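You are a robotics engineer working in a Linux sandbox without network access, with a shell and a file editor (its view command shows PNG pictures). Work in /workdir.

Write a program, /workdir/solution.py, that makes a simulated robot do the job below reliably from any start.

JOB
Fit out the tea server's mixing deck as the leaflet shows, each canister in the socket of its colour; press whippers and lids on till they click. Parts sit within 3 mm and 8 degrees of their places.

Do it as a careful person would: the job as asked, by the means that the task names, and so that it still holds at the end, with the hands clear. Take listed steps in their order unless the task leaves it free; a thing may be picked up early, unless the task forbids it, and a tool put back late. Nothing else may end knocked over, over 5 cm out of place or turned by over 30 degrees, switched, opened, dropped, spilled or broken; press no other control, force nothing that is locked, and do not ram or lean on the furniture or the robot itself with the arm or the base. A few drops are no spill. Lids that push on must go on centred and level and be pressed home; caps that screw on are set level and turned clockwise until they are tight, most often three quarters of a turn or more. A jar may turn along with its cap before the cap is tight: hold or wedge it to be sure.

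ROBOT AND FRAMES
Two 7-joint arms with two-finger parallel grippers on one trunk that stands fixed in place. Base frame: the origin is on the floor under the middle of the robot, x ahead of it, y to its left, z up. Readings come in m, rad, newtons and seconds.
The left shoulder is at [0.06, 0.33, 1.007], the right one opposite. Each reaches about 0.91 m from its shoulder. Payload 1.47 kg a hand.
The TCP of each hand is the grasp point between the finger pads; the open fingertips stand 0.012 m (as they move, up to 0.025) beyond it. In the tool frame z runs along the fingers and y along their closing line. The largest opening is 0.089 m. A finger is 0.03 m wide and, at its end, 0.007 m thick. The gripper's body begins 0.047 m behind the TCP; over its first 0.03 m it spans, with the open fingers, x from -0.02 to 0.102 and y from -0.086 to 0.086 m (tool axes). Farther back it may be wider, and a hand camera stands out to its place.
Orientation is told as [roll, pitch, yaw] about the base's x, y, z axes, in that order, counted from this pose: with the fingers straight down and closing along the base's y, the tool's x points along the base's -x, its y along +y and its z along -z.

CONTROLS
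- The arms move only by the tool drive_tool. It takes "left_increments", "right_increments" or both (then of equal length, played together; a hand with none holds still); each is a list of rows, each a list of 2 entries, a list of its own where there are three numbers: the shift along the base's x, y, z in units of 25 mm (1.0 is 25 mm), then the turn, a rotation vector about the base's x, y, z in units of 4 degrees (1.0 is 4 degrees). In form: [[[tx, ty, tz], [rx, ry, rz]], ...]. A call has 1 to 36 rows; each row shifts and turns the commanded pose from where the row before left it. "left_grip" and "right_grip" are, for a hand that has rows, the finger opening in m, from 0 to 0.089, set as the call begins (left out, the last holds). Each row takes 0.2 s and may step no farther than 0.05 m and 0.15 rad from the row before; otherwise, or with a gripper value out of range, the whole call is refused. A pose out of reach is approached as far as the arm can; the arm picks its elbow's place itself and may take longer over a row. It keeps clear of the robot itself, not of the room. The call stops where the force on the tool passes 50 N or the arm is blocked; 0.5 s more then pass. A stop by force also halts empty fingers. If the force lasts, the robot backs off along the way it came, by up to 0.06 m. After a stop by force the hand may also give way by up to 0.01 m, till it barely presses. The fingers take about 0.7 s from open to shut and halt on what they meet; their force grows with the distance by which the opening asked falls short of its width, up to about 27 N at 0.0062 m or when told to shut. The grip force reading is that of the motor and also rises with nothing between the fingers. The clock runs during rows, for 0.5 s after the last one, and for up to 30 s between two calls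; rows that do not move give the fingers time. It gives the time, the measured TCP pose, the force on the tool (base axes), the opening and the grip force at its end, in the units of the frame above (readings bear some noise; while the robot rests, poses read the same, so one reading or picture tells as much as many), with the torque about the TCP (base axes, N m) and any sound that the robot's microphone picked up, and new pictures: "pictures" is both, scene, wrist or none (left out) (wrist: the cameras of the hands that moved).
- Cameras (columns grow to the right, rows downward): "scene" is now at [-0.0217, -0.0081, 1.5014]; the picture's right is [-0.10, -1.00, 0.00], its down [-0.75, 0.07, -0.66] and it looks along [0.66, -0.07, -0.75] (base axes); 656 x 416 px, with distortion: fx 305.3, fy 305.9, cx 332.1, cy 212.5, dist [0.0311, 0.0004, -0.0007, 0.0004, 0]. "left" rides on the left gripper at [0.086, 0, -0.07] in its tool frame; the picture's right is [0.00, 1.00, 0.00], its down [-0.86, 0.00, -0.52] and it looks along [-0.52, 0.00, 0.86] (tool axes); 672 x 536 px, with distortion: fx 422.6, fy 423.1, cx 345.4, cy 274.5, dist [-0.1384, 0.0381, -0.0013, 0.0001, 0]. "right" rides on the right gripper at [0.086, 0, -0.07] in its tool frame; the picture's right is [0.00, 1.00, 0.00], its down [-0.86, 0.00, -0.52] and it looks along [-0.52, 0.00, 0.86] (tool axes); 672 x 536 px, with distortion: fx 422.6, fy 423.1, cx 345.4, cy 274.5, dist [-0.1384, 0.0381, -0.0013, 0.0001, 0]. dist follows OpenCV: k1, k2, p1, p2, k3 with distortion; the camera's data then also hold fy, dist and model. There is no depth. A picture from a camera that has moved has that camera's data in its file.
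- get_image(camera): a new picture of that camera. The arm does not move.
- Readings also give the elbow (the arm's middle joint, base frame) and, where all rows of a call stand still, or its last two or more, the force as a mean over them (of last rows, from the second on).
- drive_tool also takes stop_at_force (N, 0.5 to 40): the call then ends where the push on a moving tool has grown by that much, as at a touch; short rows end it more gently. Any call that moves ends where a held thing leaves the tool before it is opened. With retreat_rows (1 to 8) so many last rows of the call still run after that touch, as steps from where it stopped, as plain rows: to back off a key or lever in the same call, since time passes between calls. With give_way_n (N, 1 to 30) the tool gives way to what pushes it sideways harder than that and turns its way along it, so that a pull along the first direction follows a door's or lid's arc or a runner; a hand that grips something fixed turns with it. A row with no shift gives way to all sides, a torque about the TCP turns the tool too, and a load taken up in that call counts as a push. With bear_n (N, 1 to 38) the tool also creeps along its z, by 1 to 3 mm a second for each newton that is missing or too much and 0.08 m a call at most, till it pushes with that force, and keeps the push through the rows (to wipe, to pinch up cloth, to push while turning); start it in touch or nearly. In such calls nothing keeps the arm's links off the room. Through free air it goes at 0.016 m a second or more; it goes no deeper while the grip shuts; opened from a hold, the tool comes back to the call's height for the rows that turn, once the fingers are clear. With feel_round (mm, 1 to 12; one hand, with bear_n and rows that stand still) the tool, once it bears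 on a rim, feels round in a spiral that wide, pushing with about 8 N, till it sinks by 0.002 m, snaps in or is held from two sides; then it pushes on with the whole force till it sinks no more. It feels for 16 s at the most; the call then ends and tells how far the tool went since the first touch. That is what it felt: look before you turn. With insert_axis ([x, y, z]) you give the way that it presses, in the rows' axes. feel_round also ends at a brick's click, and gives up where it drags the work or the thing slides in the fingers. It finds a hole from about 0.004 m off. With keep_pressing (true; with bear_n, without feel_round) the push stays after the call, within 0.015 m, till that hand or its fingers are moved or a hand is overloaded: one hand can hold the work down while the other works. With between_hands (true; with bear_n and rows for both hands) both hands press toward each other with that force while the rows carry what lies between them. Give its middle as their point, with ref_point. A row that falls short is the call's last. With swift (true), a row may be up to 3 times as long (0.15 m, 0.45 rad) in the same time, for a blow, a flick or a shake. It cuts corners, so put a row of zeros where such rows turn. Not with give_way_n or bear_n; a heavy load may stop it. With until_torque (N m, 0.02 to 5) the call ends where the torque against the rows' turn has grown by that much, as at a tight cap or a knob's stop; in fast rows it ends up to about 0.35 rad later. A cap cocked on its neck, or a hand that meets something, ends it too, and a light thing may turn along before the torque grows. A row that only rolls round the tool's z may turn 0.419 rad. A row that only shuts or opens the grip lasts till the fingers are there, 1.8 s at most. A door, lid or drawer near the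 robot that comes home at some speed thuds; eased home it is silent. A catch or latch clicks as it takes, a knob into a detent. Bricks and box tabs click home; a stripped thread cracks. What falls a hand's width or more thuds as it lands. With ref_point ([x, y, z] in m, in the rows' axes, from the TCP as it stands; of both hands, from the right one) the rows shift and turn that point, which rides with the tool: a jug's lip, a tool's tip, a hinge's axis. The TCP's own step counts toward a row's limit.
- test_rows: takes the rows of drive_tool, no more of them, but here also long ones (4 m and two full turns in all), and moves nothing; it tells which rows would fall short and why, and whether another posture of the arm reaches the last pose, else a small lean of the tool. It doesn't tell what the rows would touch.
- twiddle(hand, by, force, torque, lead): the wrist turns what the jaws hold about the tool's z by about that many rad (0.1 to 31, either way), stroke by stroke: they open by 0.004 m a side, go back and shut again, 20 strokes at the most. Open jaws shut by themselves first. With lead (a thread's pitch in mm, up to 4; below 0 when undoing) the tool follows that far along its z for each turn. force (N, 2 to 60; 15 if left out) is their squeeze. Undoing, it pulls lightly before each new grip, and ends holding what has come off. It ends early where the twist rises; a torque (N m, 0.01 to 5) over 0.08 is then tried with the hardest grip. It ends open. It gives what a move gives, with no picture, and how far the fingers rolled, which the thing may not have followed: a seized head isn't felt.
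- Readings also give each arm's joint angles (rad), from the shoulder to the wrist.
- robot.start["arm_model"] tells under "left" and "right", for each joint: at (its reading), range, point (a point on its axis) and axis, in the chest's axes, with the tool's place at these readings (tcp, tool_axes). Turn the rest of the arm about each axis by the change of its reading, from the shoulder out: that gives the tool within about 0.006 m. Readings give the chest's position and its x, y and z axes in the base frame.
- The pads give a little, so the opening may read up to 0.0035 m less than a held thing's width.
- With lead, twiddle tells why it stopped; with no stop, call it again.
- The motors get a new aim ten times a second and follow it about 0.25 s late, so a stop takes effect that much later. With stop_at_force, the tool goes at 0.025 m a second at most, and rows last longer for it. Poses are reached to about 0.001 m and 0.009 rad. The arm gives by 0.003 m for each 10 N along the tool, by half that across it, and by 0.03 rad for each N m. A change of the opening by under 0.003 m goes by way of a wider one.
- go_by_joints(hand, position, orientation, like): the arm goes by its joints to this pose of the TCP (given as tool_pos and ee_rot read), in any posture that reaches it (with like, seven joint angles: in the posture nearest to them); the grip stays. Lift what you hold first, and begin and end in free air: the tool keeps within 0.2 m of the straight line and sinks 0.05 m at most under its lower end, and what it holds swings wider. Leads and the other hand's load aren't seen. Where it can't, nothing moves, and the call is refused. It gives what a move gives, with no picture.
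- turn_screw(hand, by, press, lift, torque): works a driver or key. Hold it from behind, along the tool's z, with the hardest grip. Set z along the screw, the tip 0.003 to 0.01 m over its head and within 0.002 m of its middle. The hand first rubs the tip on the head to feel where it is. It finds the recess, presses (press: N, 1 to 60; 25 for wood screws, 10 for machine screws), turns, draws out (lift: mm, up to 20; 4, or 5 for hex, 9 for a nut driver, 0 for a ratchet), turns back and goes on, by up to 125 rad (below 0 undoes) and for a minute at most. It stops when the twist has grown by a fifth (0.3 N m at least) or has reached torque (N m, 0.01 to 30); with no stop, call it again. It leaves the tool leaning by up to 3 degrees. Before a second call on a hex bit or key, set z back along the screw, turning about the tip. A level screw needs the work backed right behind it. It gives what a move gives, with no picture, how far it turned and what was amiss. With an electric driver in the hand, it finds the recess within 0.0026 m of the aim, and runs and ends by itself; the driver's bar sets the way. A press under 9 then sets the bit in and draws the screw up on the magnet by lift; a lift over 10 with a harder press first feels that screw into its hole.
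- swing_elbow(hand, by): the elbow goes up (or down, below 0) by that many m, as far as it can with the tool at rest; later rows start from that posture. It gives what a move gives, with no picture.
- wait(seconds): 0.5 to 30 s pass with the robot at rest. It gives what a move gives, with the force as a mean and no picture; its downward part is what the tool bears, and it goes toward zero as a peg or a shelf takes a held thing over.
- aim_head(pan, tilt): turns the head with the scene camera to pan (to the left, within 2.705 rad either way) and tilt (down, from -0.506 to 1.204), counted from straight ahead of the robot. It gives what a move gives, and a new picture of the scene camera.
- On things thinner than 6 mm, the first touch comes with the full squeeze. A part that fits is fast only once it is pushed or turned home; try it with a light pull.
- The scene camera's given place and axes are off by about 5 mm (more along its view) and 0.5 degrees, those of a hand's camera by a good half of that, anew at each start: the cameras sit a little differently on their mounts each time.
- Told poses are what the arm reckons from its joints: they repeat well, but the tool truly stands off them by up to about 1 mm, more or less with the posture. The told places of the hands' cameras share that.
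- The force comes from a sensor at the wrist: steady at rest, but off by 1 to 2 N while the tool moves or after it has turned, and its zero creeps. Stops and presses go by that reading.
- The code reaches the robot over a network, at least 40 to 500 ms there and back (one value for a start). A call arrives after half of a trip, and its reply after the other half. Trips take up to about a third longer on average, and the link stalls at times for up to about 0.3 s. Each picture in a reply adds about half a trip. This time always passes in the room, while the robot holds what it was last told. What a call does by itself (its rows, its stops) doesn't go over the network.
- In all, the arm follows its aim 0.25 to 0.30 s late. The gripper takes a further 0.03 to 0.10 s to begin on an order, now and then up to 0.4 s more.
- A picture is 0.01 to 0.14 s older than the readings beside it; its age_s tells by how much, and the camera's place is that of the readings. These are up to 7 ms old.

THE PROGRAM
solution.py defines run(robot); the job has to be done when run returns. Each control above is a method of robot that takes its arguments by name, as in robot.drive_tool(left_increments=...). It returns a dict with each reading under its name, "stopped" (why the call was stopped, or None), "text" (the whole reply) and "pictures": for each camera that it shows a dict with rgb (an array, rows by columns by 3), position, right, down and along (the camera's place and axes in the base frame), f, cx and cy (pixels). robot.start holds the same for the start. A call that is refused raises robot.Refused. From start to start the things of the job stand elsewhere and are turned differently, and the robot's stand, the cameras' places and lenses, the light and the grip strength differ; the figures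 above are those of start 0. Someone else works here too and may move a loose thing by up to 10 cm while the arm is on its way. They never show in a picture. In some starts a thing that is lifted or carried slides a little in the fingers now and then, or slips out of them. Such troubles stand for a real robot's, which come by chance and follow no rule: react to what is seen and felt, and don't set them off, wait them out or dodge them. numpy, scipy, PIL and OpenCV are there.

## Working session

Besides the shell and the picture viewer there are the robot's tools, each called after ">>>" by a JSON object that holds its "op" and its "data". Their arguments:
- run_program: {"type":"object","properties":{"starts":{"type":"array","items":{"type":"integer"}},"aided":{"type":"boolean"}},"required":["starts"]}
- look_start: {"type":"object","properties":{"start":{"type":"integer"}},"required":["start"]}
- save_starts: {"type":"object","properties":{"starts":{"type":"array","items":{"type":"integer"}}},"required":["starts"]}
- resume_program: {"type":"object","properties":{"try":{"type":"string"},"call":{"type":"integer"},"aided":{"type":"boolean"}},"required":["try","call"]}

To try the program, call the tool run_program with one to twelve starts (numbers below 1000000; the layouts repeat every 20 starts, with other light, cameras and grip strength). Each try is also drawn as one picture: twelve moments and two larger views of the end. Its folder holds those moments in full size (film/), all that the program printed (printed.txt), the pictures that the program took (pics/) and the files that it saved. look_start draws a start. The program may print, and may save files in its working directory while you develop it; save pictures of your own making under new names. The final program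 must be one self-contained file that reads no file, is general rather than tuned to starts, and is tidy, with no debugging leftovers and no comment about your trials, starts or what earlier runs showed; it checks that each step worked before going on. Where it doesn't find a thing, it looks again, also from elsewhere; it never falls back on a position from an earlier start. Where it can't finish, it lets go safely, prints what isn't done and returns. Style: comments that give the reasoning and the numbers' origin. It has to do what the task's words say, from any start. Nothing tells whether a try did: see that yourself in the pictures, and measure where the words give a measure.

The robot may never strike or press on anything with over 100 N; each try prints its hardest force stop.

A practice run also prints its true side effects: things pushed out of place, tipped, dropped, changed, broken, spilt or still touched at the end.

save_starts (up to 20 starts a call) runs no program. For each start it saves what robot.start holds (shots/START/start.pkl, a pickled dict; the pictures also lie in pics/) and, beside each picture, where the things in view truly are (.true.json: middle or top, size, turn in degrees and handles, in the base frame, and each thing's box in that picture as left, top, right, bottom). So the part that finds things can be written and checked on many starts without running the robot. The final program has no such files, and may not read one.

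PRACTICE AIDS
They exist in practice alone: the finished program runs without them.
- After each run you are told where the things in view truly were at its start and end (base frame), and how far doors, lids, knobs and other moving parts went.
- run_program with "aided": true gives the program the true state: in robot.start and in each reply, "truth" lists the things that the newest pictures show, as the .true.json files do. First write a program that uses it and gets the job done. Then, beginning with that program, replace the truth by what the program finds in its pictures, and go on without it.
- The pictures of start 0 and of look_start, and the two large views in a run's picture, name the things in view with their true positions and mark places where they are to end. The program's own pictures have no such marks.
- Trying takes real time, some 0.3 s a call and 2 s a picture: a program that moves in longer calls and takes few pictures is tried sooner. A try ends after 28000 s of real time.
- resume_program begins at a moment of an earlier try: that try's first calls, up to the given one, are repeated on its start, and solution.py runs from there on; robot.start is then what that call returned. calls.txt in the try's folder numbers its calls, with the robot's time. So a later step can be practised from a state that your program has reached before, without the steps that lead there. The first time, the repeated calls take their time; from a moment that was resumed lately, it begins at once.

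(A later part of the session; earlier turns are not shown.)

```bash
cd /workdir; cat dev/p5_hand.py dev/p6_plan.py
```

```text
# ---------------------------------------------------------------- the hands

class Trouble(Exception):
    """A step did not go as planned; it may be tried again."""


class Stuck(Exception):
    """The job can't go on."""


UPRIGHT = np.diag([1.0, -1.0, -1.0, 1.0])       # fingers down, camera on the far side: the last joint is mid-range
MAX_GAP = 0.089


def fingertip(gap):
    """How far the fingertips stand beyond the TCP; they swing on 55 mm links."""
    return np.sqrt(55 ** 2 - (gap / MM / 2 - 9) ** 2) * MM - 30 * MM


@lru_cache(maxsize=None)
def gripper_shape(gap_mm, with_body=True):
    half, tip = gap_mm / 2, fingertip(gap_mm * MM) / MM
    # A finger thickens in steps toward its link: half its width, its thickness, and from how far behind the tip.
    steps = ((15, 2.5, 3), (13, 7, 0), (13, 12, 14), (15, 20, 31), (15, 31, 42), (15, 41.5, 52))
    solids = [Solid([-wide, side * half, tip - 68], [wide, side * (half + thick), tip - back])
              for side in (1, -1) for wide, thick, back in steps]
    if with_body:       # palm, housing and camera, as the other hand's camera shows them
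        solids += [Solid([-24, -54, -77], [24, 54, -47]), Solid([-58, -62, -200], [45, 62, -75]),
                   Solid([45, -47, -125], [103, 47, -57])]
    return Shape(*solids)


def heading_of(tools):
    """Degrees by which tool poses are turned about the vertical from UPRIGHT."""
    return np.degrees(np.arctan2(tools[..., 0, 1], -tools[..., 1, 1]))


def between(start, goal, share):
    """A pose on the straight way from start to goal that doesn't swing the wrist round the back."""
    first, last = heading_of(start), heading_of(goal)
    start_level, goal_level = turn(Z, -first) @ start, turn(Z, -last) @ goal
    pose = turn(Z, first + share * (last - first)) @ nudged(start_level, share * twist_to(start_level, goal_level))
    pose[:3, 3] = start[:3, 3] + share * (goal[:3, 3] - start[:3, 3])
    return pose


class Hand:
    STILL = [[0, 0, 0], [0, 0, 0]]

    def __init__(self, robot, side):
        self.robot, self.side = robot, side
        self.shoulder = np.array([0.06, 0.33 if side == "left" else -0.33, 1.007])
        self.home = shift(0.47, self.shoulder[1], 1.03) @ UPRIGHT
        self.mount = np.eye(4)      # how the camera truly sits, from where it is told to be
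        self.part = None            # what the fingers hold,
        self.hold = None            # its pose in the tool's axes,
        self.held_gap = None        # and the opening on it
        self.lost = None            # what slipped out, or was let go without being sure to stand
        self.sounds = []
        self.mishaps = []           # tool poses at which the present step went wrong
        self.read(robot.start)
        self.aim = self.pose        # the commanded pose, which rows count from

    def read(self, reply):
        self.stopped = reply["stopped"]
        self.pose = shift(*reply[self.side + "_tool_pos"])
        self.pose[:3, :3] = Rotation.from_euler("xyz", reply[self.side + "_ee_rot"]).as_matrix() * [-1, 1, -1]
        self.force = np.array(reply[self.side + "_wrist_force"])
        self.gap = reply[self.side + "_finger_gap"]
        self.joints = reply[self.side + "_joint angles"]
        if reply.get("heard"):
            self.sounds.append(str(reply["heard"]))
        if self.part:
            self.part.pose = self.pose @ self.hold

    def spare_reach(self, tools):
        """By the arm's model the wrist lies 247 mm behind the TCP, 76 mm off its axis, at most 649 mm out."""
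        wrist = tools[..., :3, 3] - 0.247 * tools[..., :3, 2] - self.shoulder
        along = (wrist * tools[..., :3, 2]).sum(-1)
        aside = np.sqrt(np.maximum((wrist ** 2).sum(-1) - along ** 2, 0))
        return 0.649 - np.hypot(along, aside - 0.076)

    def way(self, start, goal, count):
        """Poses from start to goal: the straight way, drawn toward the shoulder where it would leave the arm's reach."""
        poses = np.array([between(start, goal, share) for share in np.linspace(0, 1, count + 1)])
        spare = self.spare_reach(poses)
        lacking = np.maximum(min(spare[0], spare[-1], 0.015) - spare, 0)
        poses[:, :2, 3] += 1.1 * lacking[:, None] * unit(self.shoulder[:2] - poses[:, :2, 3])
        return poses

    @property
    def is_twisted(self):
        """Near the body the first and third joint can run off against each other, toward the ends of their ranges."""
        return max(abs(self.joints[0] - 0.3), abs(self.joints[2])) > 1.1

    def unfold(self):
        """Go home in an elbow-up posture with all joints well inside their ranges."""
        self.read(self.robot.go_by_joints(hand=self.side, position=self.home[:3, 3].tolist(),
                                          orientation=[0, 0, np.pi], like=[0.3, -0.2, -0.2, 2.1, 0, 1.2, 0.2]))
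        self.aim = self.pose

    def drive(self, rows, gap=None, **options):
        if gap is not None:
            options[self.side + "_grip"] = float(np.clip(gap, 0, MAX_GAP))
        for first in range(0, len(rows), 36):
            self.read(self.robot.drive_tool(**{self.side + "_increments": rows[first:first + 36]}, **options))
            if self.part and self.gap < self.held_gap - 4 * MM:
                self.lost, self.part = self.part, None
                self.aim = self.pose
                raise Trouble(f"the {self.lost.kind.name} slipped out of the {self.side} hand")
            if self.stopped:
                break

    def move(self, *goals, step=0.035, **options):
        """Go straight from goal to goal; tells whether the tool got there."""
        rows, at = [], self.aim
        for goal in goals:
            swing = (abs(heading_of(goal) - heading_of(at))
                     + lean_of(inverse(turn(Z, -heading_of(at)) @ at) @ turn(Z, -heading_of(goal)) @ goal))
            count = int(max(np.linalg.norm(goal[:3, 3] - at[:3, 3]) / step, swing / 7)) + 1
            poses = self.way(at, goal, count)
            twists = [twist_to(a, b) for a, b in zip(poses, poses[1:])]
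            rows += [[(twist[:3] / 0.025).tolist(), (np.degrees(twist[3:]) / 4).tolist()] for twist in twists]
            rows.append(self.STILL)     # the arm lags its aim and would cut the corner
            at = goal
        self.drive(rows[:-1], **options)
        loaded = np.linalg.norm(self.force) > 3
        if self.stopped or (self.miss(at) > 4 * MM and not loaded):
            self.aim = self.pose        # a call that ends early takes the commanded pose back to the tool
            return False
        # The servos end about 0.5 mm off, anew each time, so one reading corrects the aim only by a part.
        self.aim = at if loaded else nudged(at, 0.25 * twist_to(at, self.pose))
        return True

    def go(self, *goals, **options):
        if not self.move(*goals, **options):
            raise Trouble(f"the {self.side} hand did not get there ({self.stopped or 'out of reach'})")

    def rise(self, height):
        return self.move(shift(z=height) @ self.aim, step=0.02)

    def miss(self, goal):
        """How far the tool is from goal; a turn counts as the way of a point 40 mm out."""
        twist = twist_to(self.pose, goal)
        return np.linalg.norm(twist[:3]) + 0.04 * np.linalg.norm(twist[3:])

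    def set_gap(self, gap):
        self.drive([self.STILL], gap)

    def bodies(self, tool):
        """The hand and what it holds, with the tool at that pose."""
        return [(gripper_shape(round(self.gap / MM)), tool)] + ([(self.part.kind.shape, tool @ self.hold)] if self.part else [])

    def look(self):
        picture = self.robot.get_image(camera=self.side)["pictures"][self.side]
        fingers = gripper_shape(round(self.gap / MM), with_body=False)
        # A finger's rounded end shows about 1 mm beyond its measured tip.
        view = View(picture, told_camera(picture) @ self.mount, [(fingers, self.pose @ shift(z=1 * MM))])
        keep_look(self, view)  #DBG
        return view


# ---------------------------------------------------------------- planning

RELAY_COST = 4.0        # setting a part down on the way counts as much as a tool leaning by 48 degrees
PICK_ROOMS, PLACE_ROOM = (11 * MM, 7 * MM, 4 * MM), 3 * MM      # how far each finger stands off the part
RESCUE_ROOMS = (9 * MM, 5 * MM, 3 * MM)


def cheapest(costs, most=None):
    """The indices of the finite costs, lowest first."""
    order = np.argsort(costs, axis=None)[:np.isfinite(costs).sum()][:most]
    return list(zip(*np.unravel_index(order, costs.shape)))


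def way_out(tool):
    """The way that open fingers leave a part: as near straight up as the pads let them."""
    return unit(Z - tool[2, 1] * tool[:3, 1])


def has_room(obstacles, tool, gap, margin):
    """Whether the open hand can come down to tool."""
    shape = gripper_shape(round(gap / MM))
    return all(are_apart([(shape, shift(*up * MM * way_out(tool)) @ tool)], obstacles, margin) for up in (0, 15, 35))


def widest_gap(obstacles, tool, width, rooms, margin):
    return next((width + 2 * room for room in rooms if has_room(obstacles, tool, width + 2 * room, margin)), None)


def can_release(bench, part, goal, tool, width, margin=1.2 * MM):
    return has_room(bench.obstacles(part) + [(part.kind.shape, goal)], tool, width + 2 * PLACE_ROOM, margin)


def board_places(bench):
    """Poses all over the board."""
    return [bench.board @ shift(x, y) for x, y in grid(span(BOARD[0] / MM - 30, 34), span(BOARD[1] / MM - 40, 36))]


def free_spots(bench, part):
    """Poses in which the part could stand on the board, well clear of the other things."""
    poses = (place @ turn(Z, yaw) for place in board_places(bench) for yaw in range(0, part.kind.period or 1, 45))
    return [pose for pose in poses if are_apart([(part.kind.shape, pose)], bench.things(part), 20 * MM)]


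def equivalents(kind, pose):
    """The poses in which the part looks the same."""
    return [pose @ turn(Z, angle) for angle in np.arange(0, 360, kind.period or 22.5)]


def nearest_equivalent(kind, pose, present):
    angle = yaw_of(inverse(pose) @ present)
    return pose @ turn(Z, angle - wrapped(angle, kind.period) if kind.period else angle)


@lru_cache(maxsize=None)
def grips_of(kind):
    """Ways to hold a standing part: the tool's poses in the part's axes, the widths held and a cost for each."""
    found = []
    pad = grid(np.arange(-12, 13, 2), [0], -np.arange(1, 40, 2))
    for rank, floor in enumerate(kind.floors):
        for tilt in range(-10, 46, 5):
            lean = turn(Y, -tilt) @ UPRIGHT
            height = (floor + 13 * abs(np.sin(np.radians(tilt)))) * MM      # a finger's end is 26 mm wide
            touching = apply(shift(z=height) @ lean, pad)
            middle = touching[touching[:, 2] < kind.height * MM, 0].mean()
            for count, yaw in enumerate(kind.flats):
                width = kind.widths[count % len(kind.widths)] * MM
                found.append((turn(Z, yaw) @ shift(-middle, 0, height) @ lean @ shift(z=-fingertip(width)), width,
                              0.5 * rank))
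    return [np.array(column) for column in zip(*found)]


@lru_cache(maxsize=None)
def odd_grips_of(kind):
    """Ways to hold a part from any side, given as by grips_of. Small patches and long levers cost more."""
    found = []
    pad = grid(np.arange(-12, 13, 2), [0], -np.arange(0.5, 36, 1))
    step = max(2.5, kind.height / 12)
    for count, yaw in enumerate(kind.flats):
        for low, high, *width in kind.waists:
            width = (width or [kind.widths[count % len(kind.widths)]])[0] * MM
            half = 4 * MM if len(kind.widths) == 1 else 24 * MM       # of the face that a pad meets
            for tilt in range(0, 360, 10):
                lean = turn(Y, -tilt) @ UPRIGHT
                tips = grid(span(15, 5), [0], np.arange(low - 10, high + 10, step))
                points = tips[:, None] + apply(lean, pad)
                touching = (np.abs(points[..., 0]) < half) & (points[..., 2] > low * MM) & (points[..., 2] < high * MM)
                for tip, patch, touches in zip(tips, points, touching):
                    if touches.sum() >= 7:
                        lever = np.linalg.norm(patch[touches].mean(0) - Z * kind.height * MM / 2)
                        found.append((turn(Z, yaw) @ shift(*tip) @ lean @ shift(z=-fingertip(width)), width,
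                                      90 / touches.sum() + lever / (12 * MM)))
    return [np.array(column) for column in zip(*found)]


def strain(hand, tools):
    """How awkward tool poses are for the arm; infinite where it can't take them and rise from there."""
    spare = hand.spare_reach(shift(z=0.04) @ tools)
    heading = np.abs(heading_of(tools))
    tilt = np.degrees(np.arctan2(tools[..., 2, 0], -tools[..., 2, 2]))      # above 0 it lifts the camera for a better view
    roll = np.degrees(np.arcsin(np.clip(tools[..., 2, 1], -1, 1)))
    cost = (heading / 50) ** 2 + ((tilt - 12) / 18) ** 2 + (roll / 15) ** 2 + (np.maximum(0.025 - spare, 0) / 0.012) ** 2
    for mishap in hand.mishaps:     # what failed once is tried from a different angle
        same = (tools[..., :3, :3] * mishap[:3, :3]).sum((-1, -2)) > 1 + 2 * np.cos(np.radians(8))
        cost = cost + 1.5 * (same & (np.linalg.norm(tools[..., :3, 3] - mishap[:3, 3], axis=-1) < 0.07))
    return np.where((spare > 0.006) & (heading < 125) & (tilt > -46) & (tilt < 56) & (np.abs(roll) < 48), cost, np.inf)


@dataclass
class Leg:
    """One pick and put."""
    part: Part
    hand: Hand
    grip: np.ndarray    # the tool's pose in the part's axes
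    width: float
    gap: float          # opening for the approach
    goal: np.ndarray
    cost: float
    is_last: bool = True


def leg_costs(hands, kind, start, goals):
    """Costs by hand, goal and grip, with no regard to obstacles."""
    grips, _, grip_costs = grips_of(kind)
    way = 3 * np.linalg.norm(goals[0, :3, 3] - start[:3, 3])
    return np.array([way + grip_costs + strain(hand, start @ grips) + strain(hand, goals[:, None] @ grips)
                     for hand in hands])


def plan_leg(bench, hands, part, start, goal):
    """The cheapest way to take the part at start and put it at goal, or None."""
    grips, widths, _ = grips_of(part.kind)
    goals = np.array(equivalents(part.kind, goal))
    costs = leg_costs(hands, part.kind, start, goals)
    gaps, blocked = {}, set()
    for h, e, g in cheapest(costs):
        if g not in gaps:
            gaps[g] = widest_gap(bench.obstacles(part) + [(part.kind.shape, start)], start @ grips[g], widths[g], PICK_ROOMS, 2.5 * MM)
        tool = goals[e] @ grips[g]
        key = tuple(tool.round(3).flat)
        if gaps[g] is None or key in blocked:
            continue
        if can_release(bench, part, goals[e], tool, widths[g]):
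            return Leg(part, hands[h], grips[g], widths[g], gaps[g], goals[e], costs[h, e, g])
        blocked.add(key)
    return None


def plan_relay(bench, hands, part, seat):
    """The first of two legs, by way of a free spot where another grip or the other hand takes over; or None."""
    seats, best = np.array(equivalents(part.kind, seat)), None
    bounds = [(leg_costs(hands, part.kind, part.pose, np.array(equivalents(part.kind, spot))).min()
               + leg_costs(hands, part.kind, spot, seats).min(), spot) for spot in free_spots(bench, part)]
    for bound, spot in sorted(bounds, key=lambda entry: entry[0])[:60]:
        if RELAY_COST + bound >= (best.cost - 1 if best else np.inf):
            break
        first = plan_leg(bench, hands, part, part.pose, spot)
        second = first and plan_leg(bench, hands, part, spot, seat)
        if second and (not best or RELAY_COST + first.cost + second.cost < best.cost):
            best = first
            best.cost, best.is_last = RELAY_COST + first.cost + second.cost, False
    return best


def lean_cost(leans):
    """Let go within 25 degrees of upright, a part settles on its foot. Failing that it is laid on its side for another go."""
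    return np.where(leans < 25, (leans / 8) ** 2, 25 + np.abs(leans - 90) / 3)


def plan_rest(bench, hand, part, hold, width):
    """The pose, on a free spot and as upright as the hand can get it, in which to let go of a held part; and its cost."""
    shape, poses = part.kind.shape, []
    for heading in span(120, 15):
        for tilt in range(-45, 56, 5):
            pose = turn(Z, heading) @ turn(Y, -tilt) @ UPRIGHT @ hold
            poses.append(shift(*-apply(pose, shape.bounds.middle)[:2], -apply(pose, shape.skeleton)[:, 2].min()) @ pose)
    places = np.array([place[:3, 3] for place in board_places(bench)])
    others = bench.obstacles(part)[:-1]
    # The more room there is round a place, the likelier a part that leans or lies there can be taken again.
    crowding = sum(np.any([other.is_near(at, places + 15 * MM * Z, margin * MM) for other, at in others], axis=0) * weight
                   for margin, weight in ((38, 1e3), (60, 1.5), (80, 0.7), (110, 0.5)))
    for stray in bench.strays():
        crowding = crowding + 10 * (stray is not part) * (np.linalg.norm(places - stray.pose[:3, 3], axis=1) < 0.15)
    crowding = crowding + 3 * np.linalg.norm(places - part.pose[:3, 3], axis=1) + 1.5 * ~bench.is_on_board(places, -50 * MM)
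    goals = np.array([shift(*place) @ poses for place in places])
    costs = crowding[:, None] + lean_cost(np.degrees(np.arccos(goals[..., 2, 2].clip(-1, 1)))) + strain(hand, goals @ inverse(hold))
    for index in cheapest(costs, 600):
        if are_apart([(shape, goals[index])], others, 20 * MM) and can_release(bench, part, goals[index], goals[index] @ inverse(hold), width):
            return goals[index], costs[index]
    return None, np.inf


def rescue_options(bench, hands, part):
    """Hands and grips for a part that lies anyhow, best first, each with its cost and the parts that would have to go first."""
    grips, widths, grip_costs = odd_grips_of(part.kind)
    tools = part.pose @ grips
    # The tool's tilt at which the part would stand upright tells how far it will still lean at best.
    upright = np.degrees(np.arctan2(grips[:, 2, 0], -grips[:, 2, 2]))
    leans = np.abs(upright - upright.clip(-35, 50))
    grip_costs = grip_costs + np.where(leans < 25, lean_cost(leans), 25) + np.maximum(np.abs(upright - 12) - 20, 0) / 8
    lowest = tools[:, 2, 3] + fingertip(widths) * tools[:, 2, 2] - 13 * MM * np.abs(tools[:, 2, 0])
    costs = np.array([strain(hand, tools) for hand in hands]) + np.where(lowest > bench.level - 9 * MM, grip_costs, np.inf)
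    which, costs = costs.argmin(0), costs.min(0)
    picks = np.array([g for g, in cheapest(costs, 5000)], int)
    if not len(picks):
        return []
    # A first sifting, with some points of the hand only.
    clouds = np.array([apply(tools[g], gripper_shape(round(widths[g] / MM) + 6).sketch) for g in picks])
    movable = [other for other in bench.parts if other is not part and not bench.is_pinned(other)]
    blocked = np.any([shape.is_near(pose, clouds, 1.2 * MM).any(1) for shape, pose in bench.obstacles(*movable)], axis=0)
    lifted = [(part.kind.shape, shift(z=up * MM) @ part.pose) for up in range(6, 80, 6)]
    in_way = np.array([other.kind.shape.is_near(other.pose, clouds, 1.5 * MM).any(1)
                       | (not are_apart(lifted, [(other.kind.shape, other.pose)], -3 * MM)) for other in movable])
    costs = np.where(blocked, np.inf, costs[picks] + 30 * in_way.sum(0))
    return [(hands[which[picks[k]]], grips[picks[k]], widths[picks[k]], costs[k],
             [other for other, is_in_way in zip(movable, in_way[:, k]) if is_in_way]) for k, in cheapest(costs, 500)]


def plan_rescue(bench, hands, part, depth=2):
    """A leg that takes a part, however it lies, to a free spot, or else one that takes away what hems it in; or None."""
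    legs, tried = [], []
    for hand, grip, width, cost, in_way in rescue_options(bench, hands, part):
        if legs and (in_way or len(legs) >= 15 or lean_of(legs[-1].goal) < 25):
            break
        if not are_apart([(gripper_shape(round(width / MM) + 3), grip)], [(part.kind.shape, np.eye(4))], 0):
            continue
        gap = widest_gap(bench.obstacles(*in_way), part.pose @ grip, width, RESCUE_ROOMS, 1.5 * MM)
        if gap and not in_way:
            goal, rest_cost = plan_rest(bench, hand, part, inverse(grip), width)
            if goal is not None:
                legs.append(Leg(part, hand, grip, width, gap, goal, cost + rest_cost, is_last=False))
        elif gap and depth and in_way[0] not in tried:
            tried.append(in_way[0])
            if leg := plan_rescue(bench, hands, in_way[0], depth - 1):
                return leg
    return min(legs, key=lambda leg: leg.cost, default=None)


def plan(bench, hands, parts, seat):
    """The next leg that brings one of the parts toward the seat."""
    legs = [leg for part in parts if (leg := plan_leg(bench, hands, part, part.pose, seat))]
    if not any(leg.cost < RELAY_COST + 1 for leg in legs):
        legs += [leg for part in parts if (leg := plan_relay(bench, hands, part, seat))]
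    if not legs:
        raise Trouble(f"there is no way to take hold of the {parts[0].kind.name}")
    return min(legs, key=lambda leg: leg.cost)
```

```bash
cd /workdir; cat dev/p7_job.py
```

```text
# ---------------------------------------------------------------- the job

MOST_TROUBLES, MOST_STEPS = 14, 70


class Job:
    def __init__(self, robot):
        self.robot = robot
        self.hands = [Hand(robot, "left"), Hand(robot, "right")]
        self.hand = self.hands[0]       # the one at work; the other waits at home
        self.bench = None
        self.socket_hues = None
        STATE["job"] = self  #DBG

    # ------------------------------------------------------------ moving

    def use(self, hand):
        if hand is not self.hand:
            self.travel(self.hand.home)
            self.hand = hand
        if hand.is_twisted:
            self.travel(hand.home)
            hand.unfold()
            note("unfolded", hand.joints)  #DBG
        return hand

    def above(self, tool, margin):
        """The lowest pose straight over tool at which the hand and what it holds are clear of everything."""
        obstacles = self.bench.obstacles(self.hand.part)
        for up in np.arange(0, 0.25, 2 * MM):
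            if are_apart(self.hand.bodies(shift(z=up) @ tool), obstacles, margin):
                return shift(z=up) @ tool
        raise Trouble("there is no room above")

    def travel(self, goal, must_arrive=True, **options):
        """Rise as far as needed, go over, and come down to goal."""
        hand = self.hand
        obstacles = self.bench.obstacles(hand.part)
        count = int(hand.miss(goal) / 0.012) + 1
        margin = 12 * MM if hand.part else 8 * MM       # a part may sag in the fingers on the way
        for height in min(hand.aim[2, 3], goal[2, 3]) + np.arange(0, 0.3, 4 * MM):
            start, end = (shift(z=max(height - pose[2, 3], 0)) @ pose for pose in (hand.aim, goal))
            if all(are_apart(hand.bodies(tool), obstacles, margin) for tool in hand.way(start, end, count)):
                break
        else:
            raise Trouble("there is no free way")
        stops = [pose for pose, low in ((start, hand.aim), (end, goal)) if pose[2, 3] > low[2, 3] + MM]
        (hand.go if must_arrive else hand.move)(*stops, goal, step=0.025 if hand.part else 0.04, **options)

    def lookout(self, x, y, z, yaw, tilt):
        """A tool pose over a point that is given in the board's axes (mm)."""
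        return shift(*apply(self.bench.board, np.array([x, y, z]) * MM)) @ turn(Z, yaw) @ turn(Y, -tilt) @ UPRIGHT

    # ------------------------------------------------------------ looking

    def locate_deck(self):
        """The head shows roughly where the deck is; a hand's camera has to bear that out."""
        for pan in (0, 0.4, -0.4):
            picture = self.robot.aim_head(pan=pan, tilt=0.85)["pictures"]["scene"]
            # The bench is of the usual height, 0.75 m; the close looks then measure it.
            guesses = [turn(Z, np.degrees(pan)) @ shift(0.65, 0, 0.75) @ turn(Z, angle) for angle in span(15, 3)]
            guess = search(View(picture, told_camera(picture)), DECK, guesses, grid(span(220, 4), span(220, 4), [0]))[0]
            self.bench = Bench(guess)
            note("head", self.bench.deck)  #DBG
            self.travel(self.lookout(-45, 20, 200, 0, 30))
            fit = find_deck(self.hand.look(), guess, 28, 2, span(4, 1), span(20, 4))
            note("deck", fit.share, fit.pose)  #DBG
            if fit.share > 0.8:
                self.bench = Bench(levelled(fit.pose, fit.pose[2, 3]))
                return
            self.travel(self.hand.home)
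        raise Trouble("the deck is not to be seen")

    def calibrate_cameras(self):
        """Look at the deck from several sides; that shows how the cameras sit on their mounts, and the sockets' hues."""
        sightings, hues = [], []
        socket_floor = Shape(Solid([-24, -20, -5], [24, 20, 1]))
        for which, mirror in enumerate((-1, 1)):
            self.use(self.hands[which])
            for x, z, yaw, tilt in ((-10, 170, 0, 30), (-15, 150, -45, 20), (-45, 135, 0, 0), (-35, 135, 60, 15), (0, 130, 20, 38)):
                self.travel(self.lookout(x, -20 * mirror, z, mirror * yaw, tilt), gap=MAX_GAP)
                view = self.hand.look()
                fit = find_deck(view, self.bench.deck, 14, 1.5, [0], span(14, 2))
                note("deck", fit.share, fit.pose)  #DBG
                if fit.share > 0.85:
                    sightings.append((which, view.pose, fit.pose))
                    colours = Colours(view, Bench(fit.pose))
                    hues.append([colours.hue(socket_floor, Bench(fit.pose).seat(CANISTER, lane)) for lane in range(len(LANES))])
            if sum(sighting[0] == which for sighting in sightings) < 3:
                raise Trouble("the deck is not to be seen")
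        deck, mounts = calibrate(sightings)
        self.bench = Bench(deck)
        for hand, mount in zip(self.hands, mounts):
            hand.mount = mount
        self.socket_hues = np.nanmedian(hues, axis=0)
        note("calibrated", self.bench.deck, *[twist_to(np.eye(4), m) * 1e3 for m in mounts], self.socket_hues)  #DBG

    def survey(self, tool):
        """A picture from that tool pose or near it, taken by the hand that gets there best."""
        hand = self.use(max(self.hands, key=lambda hand: hand.spare_reach(tool) + 0.04 * (hand is self.hand)))
        self.travel(tool, must_arrive=False, gap=MAX_GAP)
        return hand.look()

    def review(self, view, share):
        """Follow the loose parts that the picture shows well; forget those that fit worse than share. Tells if any did."""
        gone = []
        for part in self.bench.parts:
            if part.lane is None and self.bench.stands(part.pose):
                others = self.bench.things(part)
                if judge(view, part.kind.shape, part.pose, others).shown > 0.55:
                    fit = refit(view, part.kind.shape, part.pose, others)
                    if fit.share > 0.85:
                        part.pose = levelled(fit.pose, part.pose[2, 3])
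                    elif fit.share < share:
                        note("gone", part.kind.name, fit.share, fit.shown, part.pose)  #DBG
                        gone.append(part)
        self.bench.parts = [part for part in self.bench.parts if part not in gone]
        return bool(gone)

    def examine(self, point):
        """Look at a place from four sides for missing parts, however they lie."""
        target, views = shift(*point[:2], self.bench.level + 35 * MM), []
        for heading, least_tilt in ((0, 45), (70, 0), (0, 0), (-70, 0)):
            tools = [target @ turn(Z, heading) @ turn(Y, -tilt) @ UPRIGHT @ shift(z=-0.12 / np.cos(np.radians(tilt)))
                     for tilt in range(least_tilt, 50, 5)]
            tools = [tool for tool in tools if max(hand.spare_reach(tool) for hand in self.hands) > 0.015]
            if tools:
                views.append(self.survey(self.above(tools[0], 25 * MM)))
        note("examine", point * 1e3, len(views))  #DBG
        note_truth(self, self.bench.missing_kinds()[0])  #DBG
        for kind in self.bench.missing_kinds() if len(views) > 1 else []:
            while self.bench.missing(kind) and (pose := find_fallen(views, self.bench, kind, point)) is not None:
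                hue = np.nanmedian([Colours(view, self.bench).hue(kind.shape, pose) for view in views])
                self.bench.parts.append(Part(kind, levelled(pose, self.bench.level) if self.bench.stands(pose) else pose, hue))

    def take_stock(self, near=None, closely=False):
        """Look round from above until every part is known; after trouble at the point near first, and from more sides."""
        bench, examined = self.bench, []
        places = [(-75, -250), (-75, 250), (-40, 0), (-130, -150), (-130, 150), (-20, -380), (-20, 380), (-150, -330), (-150, 330)]
        if near is not None:
            x, y, _ = apply(inverse(bench.board), near) / MM
            places = [(min(x - 45, -30), y)] + sorted(places, key=lambda place: np.hypot(place[0] + 45 - x, place[1] - y))
        for place in places:
            view = self.survey(self.lookout(*place, 230, 0, 27))
            self.review(view, 0.52)
            count = len(bench.parts)
            doubts = find_parts(view, bench) + [near]
            if closely:     # from straight above a funnel or a lid looks much the same upside down
                doubts = [part.pose[:3, 3] for part in bench.parts[count:]] + doubts
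                del bench.parts[count:]
            if place is places[-1]:     # a grey part hardly shows on the grey deck
                doubts += [apply(bench.deck, [x * MM, y * MM, 0]) for x in (RING_X, SOCKET_X) for y in LANES]
            for point in doubts if near is not None else []:
                if bench.missing_kinds() and all(np.linalg.norm((point - other)[:2]) > 45 * MM for other in examined):
                    examined.append(point)
                    self.examine(point)
            if not bench.missing_kinds():
                return
        reason = "not to be found: " + ", ".join(kind.name for kind in bench.missing_kinds())
        raise Trouble(reason) if near is None else Stuck(reason)

    def resight(self, view, part):
        """Correct the pose of a loose part from a close picture."""
        fit = refit(view, part.kind.shape, part.pose, self.bench.things(part))
        note("resight", fit.share, fit.shown, twist_to(part.pose, fit.pose)[[0, 1, 2, 5]] * 1e3)  #DBG
        stands = self.bench.stands(part.pose)
        if fit.share > 0.72:
            part.pose = levelled(fit.pose, part.pose[2, 3]) if stands else fit.pose
        elif stands or (fit.share < 0.5 and fit.shown > 0.3):
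            self.bench.parts.remove(part)
            raise Trouble(f"the {part.kind.name} is no longer where it was")

    def sight_hold(self, view):
        """Measure anew how the part sits in the fingers."""
        hand, part = self.hand, self.hand.part
        fit, has_slid = fit_held(view, part.kind.shape, hand.pose, hand.hold, hand.gap)
        note("hold", fit.share, fit.shown, twist_to(hand.hold, inverse(hand.pose) @ fit.pose) * 1e3)  #DBG
        if fit.share < 0.6:
            raise Trouble(f"it is not clear how the {part.kind.name} sits in the fingers")
        part.pose, hand.hold = fit.pose, inverse(hand.pose) @ fit.pose
        if has_slid:
            raise Trouble(f"the {part.kind.name} has slid in the fingers")

    def sight_seat(self, view, kind, lane):
        """The place for a part, by what it goes onto as this picture shows it."""
        carrier = kind.carrier and self.bench.fitted(kind.carrier, lane)
        shape, pose = (carrier.kind.shape, carrier.pose) if carrier else (DECK, self.bench.deck)
        others, seat = [thing for thing in self.bench.things() if thing[1] is not pose], self.bench.seat(kind, lane)
        fit = refit(view, shape, pose, others, reach=5)
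        note("seat", fit.share, fit.shown, twist_to(pose, fit.pose)[[0, 1, 2, 5]] * 1e3)  #DBG
        if fit.share < 0.65:
            raise Trouble(f"the place for the {kind.name} is not to be seen")
        if carrier:
            carrier.pose = levelled(fit.pose, pose[2, 3])
        else:
            self.bench.move_deck(levelled(fit.pose, pose[2, 3]))
        # Near the place the fit is at its best, so it counts there, with the lean that it shows taken out.
        seat = fit.pose @ inverse(pose) @ seat
        return levelled(seat, (seat[2, 3] + self.bench.seat(kind, lane)[2, 3]) / 2)

    def check_seat(self, view, part, lane):
        """A part counts as fitted once a picture shows it in its place with the fingers off it, or it has clicked there."""
        seat = nearest_equivalent(part.kind, self.bench.seat(part.kind, lane), part.pose)
        fit = refit(view, part.kind.shape, seat, self.bench.things(part), reach=2.2)
        note("check", fit.share, fit.shown, twist_to(seat, fit.pose) * 1e3)  #DBG
        if fit.share < 0.6 and not part.kind.clicks:
            self.bench.parts.remove(part)
            raise Trouble(f"the {part.kind.name} is not in its place")
        part.pose, part.lane = levelled(fit.pose, seat[2, 3]), lane

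    def inspect(self):
        """From straight above spouts and chutes show too. What is amiss, and can still be taken off, is done again."""
        bench, amiss = self.bench, []
        view = self.survey(self.lookout(-125, 0, 215, 0, 30))
        deck = refit(view, DECK, bench.deck, bench.things()[1:], reach=5)
        note("inspect deck", deck.share, deck.shown, twist_to(bench.deck, deck.pose) * 1e3)  #DBG
        for part in bench.parts:
            if part.lane is not None and not bench.is_pinned(part):
                shape, others = part.kind.shape, bench.things(part)
                starts = search(view, shape, [part.pose @ turn(Z, angle) for angle in span(14 if part.kind is BOWL else 0, 2)],
                                grid(span(2.5, 0.5), span(2.5, 0.5), [0]), others, most=400)
                fit = best_fit(view, shape, starts[:3] + [part.pose], RESTING, others, reaches=(3, 2, 2))
                turned = wrapped(yaw_of(fit.pose) - yaw_of(bench.deck)) if part.kind.period else 0
                note("inspect", part.kind.name, part.lane, fit.share, fit.shown, turned, twist_to(part.pose, fit.pose)[:3] * 1e3)  #DBG
                if fit.shown > 0.25 and fit.share < 0.5:
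                    amiss.append(part)
                elif abs(turned) > 6:       # 8 degrees are allowed
                    part.pose, part.lane = levelled(fit.pose, part.pose[2, 3]), None
        bench.parts = [part for part in bench.parts if part not in amiss]
        if amiss or bench.strays():
            raise Trouble("a part is not in its place")

    # ------------------------------------------------------------ handling

    def pick(self, leg):
        hand, part = self.use(leg.hand), leg.part
        tool = part.pose @ leg.grip
        out, fingers = way_out(tool), gripper_shape(round(leg.width / MM), with_body=False)
        depth = (apply(part.pose, part.kind.shape.skeleton) @ out).max() - (apply(tool, fingers.skeleton) @ out).min()
        self.travel(self.above(shift(*(depth + 22 * MM) * out) @ tool, 9 * MM), gap=leg.gap)
        view = hand.look()
        self.resight(view, part)
        if self.review(view, 0.4):
            raise Trouble("something has been moved")
        tool = part.pose @ leg.grip
        hand.go(shift(*(depth + 15 * MM) * out) @ tool, tool, step=0.005, stop_at_force=5)
        self.resight(hand.look(), part)
        # Asking for 8 mm less than the width gives the full squeeze, yet shows when the part slips out.
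        hand.set_gap(leg.width - 8 * MM)
        note("grip", hand.gap * 1e3, hand.force)  #DBG
        if abs(hand.gap - leg.width) > 3.5 * MM:
            hand.set_gap(leg.gap)
            raise Trouble(f"the fingers did not close on the {part.kind.name}")
        hand.part, hand.hold, hand.held_gap = part, inverse(hand.pose) @ part.pose, hand.gap
        hand.hold[1, 3] = inverse(leg.grip)[1, 3]       # the fingers centre it

    def let_go(self):
        hand = self.hand
        part, hand.part = hand.part, None
        hand.set_gap(hand.gap + 2 * PLACE_ROOM)
        hand.move(self.above(hand.aim, 14 * MM), step=0.02)
        return part

    def tool_for(self, goal):
        """The tool pose that puts the held part at goal, or None if the hand can't take it."""
        hand = self.hand
        tool = goal @ inverse(hand.hold)
        fits = np.isfinite(strain(hand, tool)) and can_release(self.bench, hand.part, goal, tool, hand.gap, 0.3 * MM)
        return tool if fits else None

    def line_up(self, lane, goal):
        """Hover over the part's place, with part and place measured in one picture. Gives the tool pose that seats it."""
        hand, kind = self.hand, self.hand.part.kind
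        tool = goal @ inverse(hand.hold)
        for _ in range(4):
            self.travel(self.above(tool, 13 * MM))
            view = hand.look()
            self.sight_hold(view)
            tool = self.tool_for(nearest_equivalent(kind, self.sight_seat(view, kind, lane), hand.part.pose))
            if tool is None:
                break
            if hand.miss(shift(z=hand.pose[2, 3] - tool[2, 3]) @ tool) < 4 * MM:
                return tool
        raise Trouble(f"the {kind.name} has slid too far in the fingers")

    def push_home(self, tool):
        """Go straight down until the part is home; tells whether it is."""
        hand, kind = self.hand, self.hand.part.kind
        hand.sounds.clear()
        over = shift(z=hand.aim[2, 3] - tool[2, 3]) @ tool
        if not hand.move(over, shift(z=(kind.lead + 3) * MM) @ tool, step=0.005, stop_at_force=4):
            return False
        for force in (6, 12, 19, 27) if kind.clicks else (6, 9):
            # The arm gives 0.3 mm for each newton, so the aim lies that much below the place.
            hand.move(shift(z=-(1 + 0.3 * force) * MM) @ tool, step=0.002 if force < 10 else 0.001, stop_at_force=force)
            short = hand.pose[2, 3] - tool[2, 3]
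            note("push", force, twist_to(tool, hand.pose)[:3] * 1e3, hand.force, hand.sounds)  #DBG
            if short < 2.8 * MM and (not kind.clicks or any("snap" in sound for sound in hand.sounds)):
                return True
            if short > (kind.lead - 1.5) * MM:      # it stands on a rim, not in the lead-in
                break
        return False

    def insert(self, lane, goal):
        hand, part = self.hand, self.hand.part
        for _ in range(3):
            tool = self.line_up(lane, goal)
            goal = tool @ hand.hold
            if self.push_home(tool):
                if hand.force[2] > 1:       # ease the push, so that the hand doesn't lurch when it opens
                    hand.move(shift(z=min(hand.pose[2, 3] - hand.aim[2, 3], 8 * MM)) @ hand.aim)
                self.let_go()
                return self.check_seat(hand.look(), part, lane)
            hand.move(self.above(hand.aim, 13 * MM), step=0.004)
        raise Trouble(f"the {part.kind.name} does not go in")

    def lower(self, tool):
        """Put the held part on the board and let go."""
        self.hand.move(shift(z=self.hand.aim[2, 3] - tool[2, 3]) @ tool, shift(z=-10 * MM) @ tool, step=0.0025, stop_at_force=3)
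        return self.let_go()

    def set_down(self, goal):
        self.travel(self.above(goal @ inverse(self.hand.hold), 14 * MM))
        self.sight_hold(self.hand.look())
        tool = self.tool_for(goal)
        if tool is None:
            raise Trouble(f"the {self.hand.part.kind.name} has slid too far in the fingers")
        part = self.lower(tool)
        part.pose = levelled(part.pose, self.bench.level)

    def put_aside(self, goal=None):
        """Set the held part on a free spot, as upright as the hand can get it. How it settles has to be seen anew."""
        hand = self.hand
        if goal is None:
            goal, _ = plan_rest(self.bench, hand, hand.part, hand.hold, hand.gap)
        if goal is None:
            raise Stuck(f"there is no place to put the {hand.part.kind.name} down")
        tool = goal @ inverse(hand.hold)
        note("aside", goal, tool)  #DBG
        self.travel(self.above(tool, 20 * MM))
        hand.lost = self.lower(tool)

    # ------------------------------------------------------------ the whole

    def recover(self):
        """After any trouble: empty the hand, get clear, and see where everything is."""
        hand = self.hand
        may_have_fallen = bool(hand.part or hand.lost)
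        if hand.part:
            self.put_aside()
        if hand.lost in self.bench.parts:
            self.bench.parts.remove(hand.lost)
        hand.lost, near = None, hand.pose[:3, 3]
        hand.rise(max(self.bench.level + 0.14 - near[2], 0))
        self.take_stock(near, closely=may_have_fallen or len(hand.mishaps) > 1)

    def rescue(self, part):
        """Bring a fallen part nearer to standing on the board."""
        leg = plan_rescue(self.bench, self.hands, part)
        if leg is None:
            raise Stuck(f"there is no way to take hold of the fallen {part.kind.name}")
        note("== rescue", leg.part.kind.name, leg.hand.side, leg.cost, leg.gap * 1e3, leg.part.pose @ leg.grip, leg.goal @ leg.grip, leg.goal)  #DBG
        self.pick(leg)
        leg.part.lane = None
        self.put_aside(leg.goal)
        self.recover()

    def candidates(self, kind, lane):
        parts = [part for part in self.bench.parts if part.kind is kind]
        if kind is CANISTER:        # in the order of their hues, canisters and sockets pair off
            rank = np.sum(self.socket_hues < self.socket_hues[lane])
            parts = [sorted(parts, key=lambda part: part.hue)[rank]]
        return [part for part in parts if part.lane is None]

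    def steps_left(self):
        """Far lanes come first, so that parts are not carried over those already fitted."""
        return [(kind, lane) for kind in LEAFLET_ORDER for lane in ((2, 1, 0) if kind in (CANISTER, LID) else (0, 1, 2))
                if not (self.bench and self.bench.fitted(kind, lane))]

    def do_step(self, kind, lane):
        leg = plan(self.bench, self.hands, self.candidates(kind, lane), self.bench.seat(kind, lane))
        note("==", kind.name, lane, leg.hand.side, leg.cost, leg.gap * 1e3, leg.part.pose @ leg.grip, leg.goal @ leg.grip)  #DBG
        self.pick(leg)
        stage(self, kind, lane)  #DBG
        if leg.is_last:
            self.insert(lane, leg.goal)
        else:
            self.set_down(leg.goal)

    def advance(self):
        """Do the next thing that needs doing."""
        if self.bench.strays():
            return self.rescue(self.bench.strays()[0])
        kind, lane = self.steps_left()[0]
        self.do_step(kind, lane)
        if all(other is not kind for other, _ in self.steps_left()) and kind is not WHIPPER:
            self.inspect()

    def work(self):
        for hand in self.hands:
            hand.unfold()
        self.locate_deck()
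        self.calibrate_cameras()
        step, troubles = self.take_stock, 0
        for _ in range(MOST_STEPS):
            try:
                step()
                if step == self.advance:
                    for hand in self.hands:
                        hand.mishaps.clear()
                if not self.steps_left():
                    return
                step = self.advance
            except Trouble as trouble:
                print("Trouble:", trouble)
                note("TROUBLE", trouble)  #DBG
                step, troubles = self.recover, troubles + 1
                self.hand.mishaps.append(self.hand.aim)
                if troubles > MOST_TROUBLES:
                    break
        raise Stuck("too much has gone wrong")

    def withdraw(self):
        """Leave nothing in the fingers, and the hand clear of everything."""
        hand = self.hand
        if hand.part:
            try:
                self.put_aside()
            except (Stuck, Trouble):
                if hand.part:
                    self.lower(shift(z=self.bench.level - hand.part.pose[2, 3]) @ hand.aim)
        hand.rise(max(hand.home[2, 3] - hand.pose[2, 3], 0))
        hand.move(hand.home)


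def run(robot):
    robot = Recorder(robot)  #DBG
    job = Job(robot)
    for action in (job.work, job.withdraw):
        try:
            action()
        except (Stuck, Trouble, robot.Refused) as reason:
            print("Stopped:", reason)
    left = ", ".join(f"{kind.name} {lane + 1}" for kind, lane in job.steps_left())
    print(f"Not done (counted from the left): {left}" if left else "All parts are fitted.")
```

```bash
cd /workdir; cat dev/p9_debug.py dev/build.py dev/ed.py dev/sm.py dev/t24.py dev/lk.py
```

```text
import pickle, time
LOG = open("log.txt", "w")
CALLS = [0, 0.0]
STATE = dict(job=None, truth={}, n=dict(left=0, right=0, scene=0))
def note(*a):
    out = []
    for v in a:
        if isinstance(v, np.ndarray) and v.shape == (4, 4):
            if v[2, 2] < -0.3 and abs(v[2, 1]) < .3: out.append(f"<{v[0,3]*1e3:.0f} {v[1,3]*1e3:.0f} {v[2,3]*1e3:.0f} h{heading_of(v):.0f} t{180-lean_of(v):.0f}>")
            else: out.append(f"<{v[0,3]*1e3:.1f} {v[1,3]*1e3:.1f} {v[2,3]*1e3:.1f} y{yaw_of(v):.1f} l{lean_of(v):.1f}>")
        elif isinstance(v, np.ndarray): out.append("[" + " ".join(f"{x:.1f}" for x in v.flat) + "]")
        elif isinstance(v, (float, np.floating)): out.append(f"{v:.2f}")
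        else: out.append(str(v))
    print(f"{CALLS[0]:3d} {CALLS[1]:4.0f}", *out, file=LOG, flush=True)
STAGING = True
RNG = np.random.default_rng()
PLAN = {k: int(RNG.integers(3)) for k in LEAFLET_ORDER if RNG.random() < 0.6}
def stage(job, kind, lane):
    if STAGING and PLAN.get(kind) == lane:
        del PLAN[kind]; STATE["armed"] = True
def note_truth(job, kind):
    if STATE.get("aided"):
        T = [t for t in STATE["last"].get("truth") or [] if kind.name in t["name"].split()[-1]]
        note("TRUE", *[f"{t['centre']} y{t['yaw']+90:.0f} t{t['tilt']} z{t['foot_top_z']}" for t in T])
def keep_look(hand, view):
    job = STATE["job"]; b = job.bench
    e = dict(call=CALLS[0], side=hand.side, n=STATE["n"][hand.side] - 1, pic={k: v for k, v in view.picture.items() if k != "rgb"}, cam=view.pose, tool=hand.pose, gap=hand.gap, deck=b.deck, parts=[(p.kind.name, p.pose, p.lane) for p in b.parts], index=b.parts.index(hand.part) if hand.part in b.parts else None, truth=STATE["last"].get("truth"))
    pickle.dump(e, STATE["looks"]); STATE["looks"].flush()
class Recorder:
    def __init__(s, robot):
        s.robot, s.start, s.Refused = robot, robot.start, robot.Refused
        STATE["aided"] = bool(robot.start.get("truth")); STATE["looks"] = open("looks.pkl", "wb")
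        s.file = open("replies.pkl", "wb"); s.keep("start", {}, robot.start)
    def keep(s, name, kw, r):
        STATE["last"] = r
        for c in r.get("pictures", {}): STATE["n"][c] += 1
        r = dict(r); r["pictures"] = {k: {a: b for a, b in p.items() if a != "rgb"} for k, p in r.get("pictures", {}).items()}
        pickle.dump((name, kw, r), s.file); s.file.flush()
    def __getattr__(s, name):
        def call(**kw):
            if name == "drive_tool" and STATE.pop("armed", False):
                hand = STATE["job"].hand; key, grip = hand.side + "_increments", hand.side + "_grip"
                rows = kw[key]; k = int(RNG.integers(min(3, len(rows)), len(rows) + 1)); tip = RNG.random() < 0.4
                extra = [[[0, 0, 0.2], [float(a), float(b), 0]] for a, b in [RNG.uniform([-1.2, -1.9], [1.2, 0])] * 5] if tip else []
                note("STAGED", hand.part.kind.name, k, len(rows), tip)
                call(**{key: rows[:k] + extra})
                call(**{key: [Hand.STILL] * 3, grip: min(hand.gap + 0.022, MAX_GAP)})
                back = [[[0, 0, 0], [-v for v in row[1]]] for row in extra]
                call(**{key: [[[0, 0, 0.6], [0, 0, 0]]] * 2 + back})
                return call(**{key: [Hand.STILL], grip: hand.held_gap - 0.008})
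            r = getattr(s.robot, name)(**kw); CALLS[0] += 1; CALLS[1] = r.get("time_s", CALLS[1]); s.keep(name, kw, r)
            if r.get("heard") or (r.get("stopped") and "as much as was asked" not in r["stopped"]): note("!!", r.get("heard"), (r.get("stopped") or "")[:160])
            return r
        return call
KINDS = {"mixing bowl": BOWL, "blue funnel": FUNNEL, "yellow whipper": WHIPPER, "canister lid": LID}
def true_part(t):
    k = KINDS.get(t["name"], CANISTER)
    return Part(k, shift(*t["centre"][:2], .75) @ turn(Z, t["yaw"] + 90) @ shift({BOWL: .009, CANISTER: .0255}.get(k, 0)))
import sys,glob,re
final='final' in sys.argv
s=''.join(open(f).read() for f in sorted(glob.glob('/workdir/dev/p[0-8]_*.py')))
if final: s=''.join(l for l in s.splitlines(True) if '#DBG' not in l)
else: s+=open('/workdir/dev/p9_debug.py').read()
open('/workdir/solution.py','w').write(s); compile(s,'solution.py','exec'); print(len(s.splitlines()),'lines')
def sub(f,a,b):
    s=open(f).read(); assert s.count(a)==1,(f,s.count(a),a); open(f,'w').write(s.replace(a,b))
def cut(f,a,b,new):
    "replace from the start of a up to the start of b"
    s=open(f).read(); i=s.index(a); j=s.index(b,i+1) if b else len(s); open(f,'w').write(s[:i]+new+s[j:])
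"""odd lines of the logs of a run number"""
import re,glob,sys
for f in sorted(glob.glob(f'/workdir/runs/{int(sys.argv[1]):03d}_*/log.txt')):
    st=f.split('start')[1].split('/')[0]
    if len(sys.argv)>2 and st not in sys.argv[2:]: continue
    cur=''; print('#',st)
    for l in open(f):
        l=l.rstrip(); w=l.split()
        if len(w)<3: continue
        if w[2]=='==': cur=' '.join(w[3:6])
        odd=False
        m=re.search(r' (hold|check) (\S+) (\S+) \[(.*)\]',l)
        if m:
            v=list(map(float,m[4].split()))
            odd=max(map(abs,v[:3]))>2.2 or max(map(abs,v[3:]))>25 or float(m[2])<.75
        if w[2] in('resight','seat') and float(w[3])<.75: odd=True
        if w[2]=='!!' and 'snap' not in l or w[2] in('TROUBLE','gone','TRUE','STAGED'): odd=True
        if odd: print(' ',cur,'|',l[:150])
"""finder on all examine sessions of a run"""
from lk import *
import time,re
def sessions(run,st):
    L=looks(run,st); out=[]
    for l in open(rundir(run,st)+'/log.txt'):
        m=re.match(r'\s*(\d+) +\d+ examine \[(.*)\] (\d)',l)
        if m: out.append(([e for e in L if e['call']<=int(m[1])][-int(m[3]):],np.array(m[2].split(),float)*MM))
    return out
def truths(es,kind): return {tuple(t['centre']):t for e in es for t in e['truth'] or [] if kind.name in t['name'].split()[-1]}.values()
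class R: start=pickle.load(open('/workdir/shots/0/start.pkl','rb'))
if __name__=='__main__':
  solution.note=lambda *a:None
  for a in sys.argv[1:]:
    run,st,*which=map(int,a.split(':'))
    for n,(es,pt) in enumerate(sessions(run,st)):
        if which and n not in which: continue
        Vs=[build(e)[0] for e in es]; B=build(es[-1])[1]
        for kind in B.missing_kinds():
            t=time.time(); p=find_fallen(Vs,B,kind,pt); t=time.time()-t
            if p is None: print(a,n,kind.name,'NONE',round(t),(pt*1e3).round(),[(x['centre'],x['tilt']) for x in truths(es,kind) if np.linalg.norm(np.array(x['centre'])[:2]-pt[:2])<.09]); continue
            c=apply(p,kind.shape.bounds.middle); T=min(truths(es,kind),key=lambda x:np.linalg.norm(np.array(x['centre'])-c))
            print(a,n,kind.name,round(t),'s err',((c-T['centre'])*1e3).round(1),'lean',round(lean_of(p)),T['tilt'],end=' ')
            part=Part(kind,p); B.parts.append(part)
            if not B.stands(p):
                t=time.time(); leg=plan_rescue(B,[Hand(R,'left'),Hand(R,'right')],part); print(round(time.time()-t),'s',end=' ')
                if leg: note(leg.part.kind.name,leg.hand.side,leg.cost,leg.gap*1e3,leg.part.pose@leg.grip,leg.goal@leg.grip,lean_of(leg.goal))
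                else: print('NO LEG')
            else: print()
import sys,os; sys.path.insert(0,'/workdir'); sys.path.insert(0,'/workdir/dev'); os.makedirs('/tmp/rp',exist_ok=True); os.chdir('/tmp/rp')
from solution import *
import solution, glob
from util import tile
from PIL import Image
solution.LOG=sys.stdout
K={k.name:k for k in LEAFLET_ORDER}
def rundir(run,start=None): return glob.glob(f'/workdir/runs/{run:03d}_*' if start is None else f'/workdir/runs/{run:03d}_start{start}')[0]
def at(run,start,call): return [e for e in looks(run,start) if e['call']==call][0]
def looks(run,start=None):
    d=rundir(run,start); f=open(d+'/looks.pkl','rb'); out=[]
    while True:
        try: e=pickle.load(f); out+=e if isinstance(e,list) else [e]
        except EOFError: break
    for e in out:
        if 'file' not in e['pic']: e['pic']['file']=sorted(glob.glob(f"{d}/pics/*_{e['side']}.png"))[e['n']]
    return out
def build(e):
    pic={**e['pic'],'rgb':np.array(Image.open(e['pic']['file']).convert('RGB'))}
    V=View(pic,e['cam'],[(gripper_shape(round(e['gap']/MM),with_body=False),e['tool']@shift(z=MM))] if e['tool'] is not None else [])
    B=Bench(e['deck']); B.parts=[Part(K[p[0]],p[1],lane=p[2]) for p in e['parts']]
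    return V,B,B.parts[e['index']] if e.get('index') is not None else None
def draw(V,items,others=(),scale=2,crop=None,gamma=.7):
    im=cv2.resize((255*(V.rgb/255)**gamma).astype(np.uint8),None,fx=scale,fy=scale,interpolation=cv2.INTER_CUBIC)
    for k,(sh,T) in enumerate(items):
        E=V.edges_of(sh,T,[it for j,it in enumerate(items) if j!=k]+list(others))
        if not len(E): continue
        sc=V.scale_at(apply(T,E.points)); _,st=V.nearest_edge(*V.across(T,E),np.maximum(0.4*MM*sc,1.0)+E.slack*sc)
        for p,s in zip(V.project(apply(T,E.points)),st): cv2.circle(im,tuple(np.round((p+.5)*scale-.5).astype(int)),1,(0,255,0) if s>3.5 else (255,255,0) if s>2 else (255,0,0),-1)
    if crop:
        c=V.project(apply(items[0][1],items[0][0].bounds.middle))*scale; x=int(np.clip(c[0]-crop,0,im.shape[1]-2*crop)); y=int(np.clip(c[1]-crop,0,im.shape[0]-2*crop)); im=im[y:y+2*crop,x:x+2*crop]
    return np.ascontiguousarray(im)
def label(im,t): cv2.putText(im,str(t),(4,18),0,.6,(255,255,0),2); return im
```

```bash
cd /workdir/dev; sed -i 's/^STAGING = True/STAGING = False/' p9_debug.py; python3 build.py; cat t27.py; ls ../runs | tail -20
```

```text
1781 lines
from t24 import *
es,pt=sessions(12,3)[5]; views=[build(e)[0] for e in es]; bench=build(es[-1])[1]; kind=LID; middle=pt
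shape, cell, others = kind.shape, 2.5 * MM, bench.things()
rim = int(np.linalg.norm(shape.bounds.half) / cell) + 2
size = np.array([57, 57, 56]) + 2 * rim
corner = np.r_[middle[:2] - 28 * cell, bench.level-.01] - rim * cell
points = corner + cell * np.indices(size).reshape(3, -1).T
volumes = evidence(views, bench, kind, points)
thick = gaussian_filter(np.maximum(volumes.max(1).sum(0) - 0.7, 0).reshape(size), 0.4 * rim)
places = np.arange(len(points)).reshape(size)[rim:-rim, rim:-rim, rim:-rim].ravel()
order=places[np.argsort(-thick.ravel()[places])]
c=np.array([.736,.036,.794]); print('rank',np.argmin(np.linalg.norm(points[order]-c,axis=1)),'top',points[order[0]])
strides=np.array([size[1] * size[2], size[2], 1])
near=places[np.linalg.norm(points[places]-c,axis=1)<.006]
for a in (75,81,90):
    pose=shift(*c)@turn(X,a)@shift(*-shape.bounds.middle); S=[]
    for view, volume in zip(views, volumes):
        edges = view.edges_of(shape, pose)
        offsets = np.round((apply(pose, edges.points) - c) / cell).astype(int) @ strides + view.on_ridges(pose, edges)[1] * len(points)
        S.append(edges.weight @ volume.ravel()[offsets[:, None] + near])
    S=np.array(S); k=S.sum(0).argmax(); print(a,S[:,k],points[near[k]])
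ims=[]
for V,vol in zip(views,volumes):
    im=np.zeros((536,672),np.float32); r=V.coarse.ridges.max(0); ims.append(np.dstack([cv2.resize((r*255).astype(np.uint8),(672,536))]*3))
tile(ims,3,'/tmp/a.png')
010_start2
010_start3
010_start4
010_start6
010_start7
010_start9
011_start10
011_start11
011_start12
011_start13
011_start15
011_start16
011_start4
011_start9
012_start0
012_start1
012_start18
012_start19
012_start2
012_start3
```

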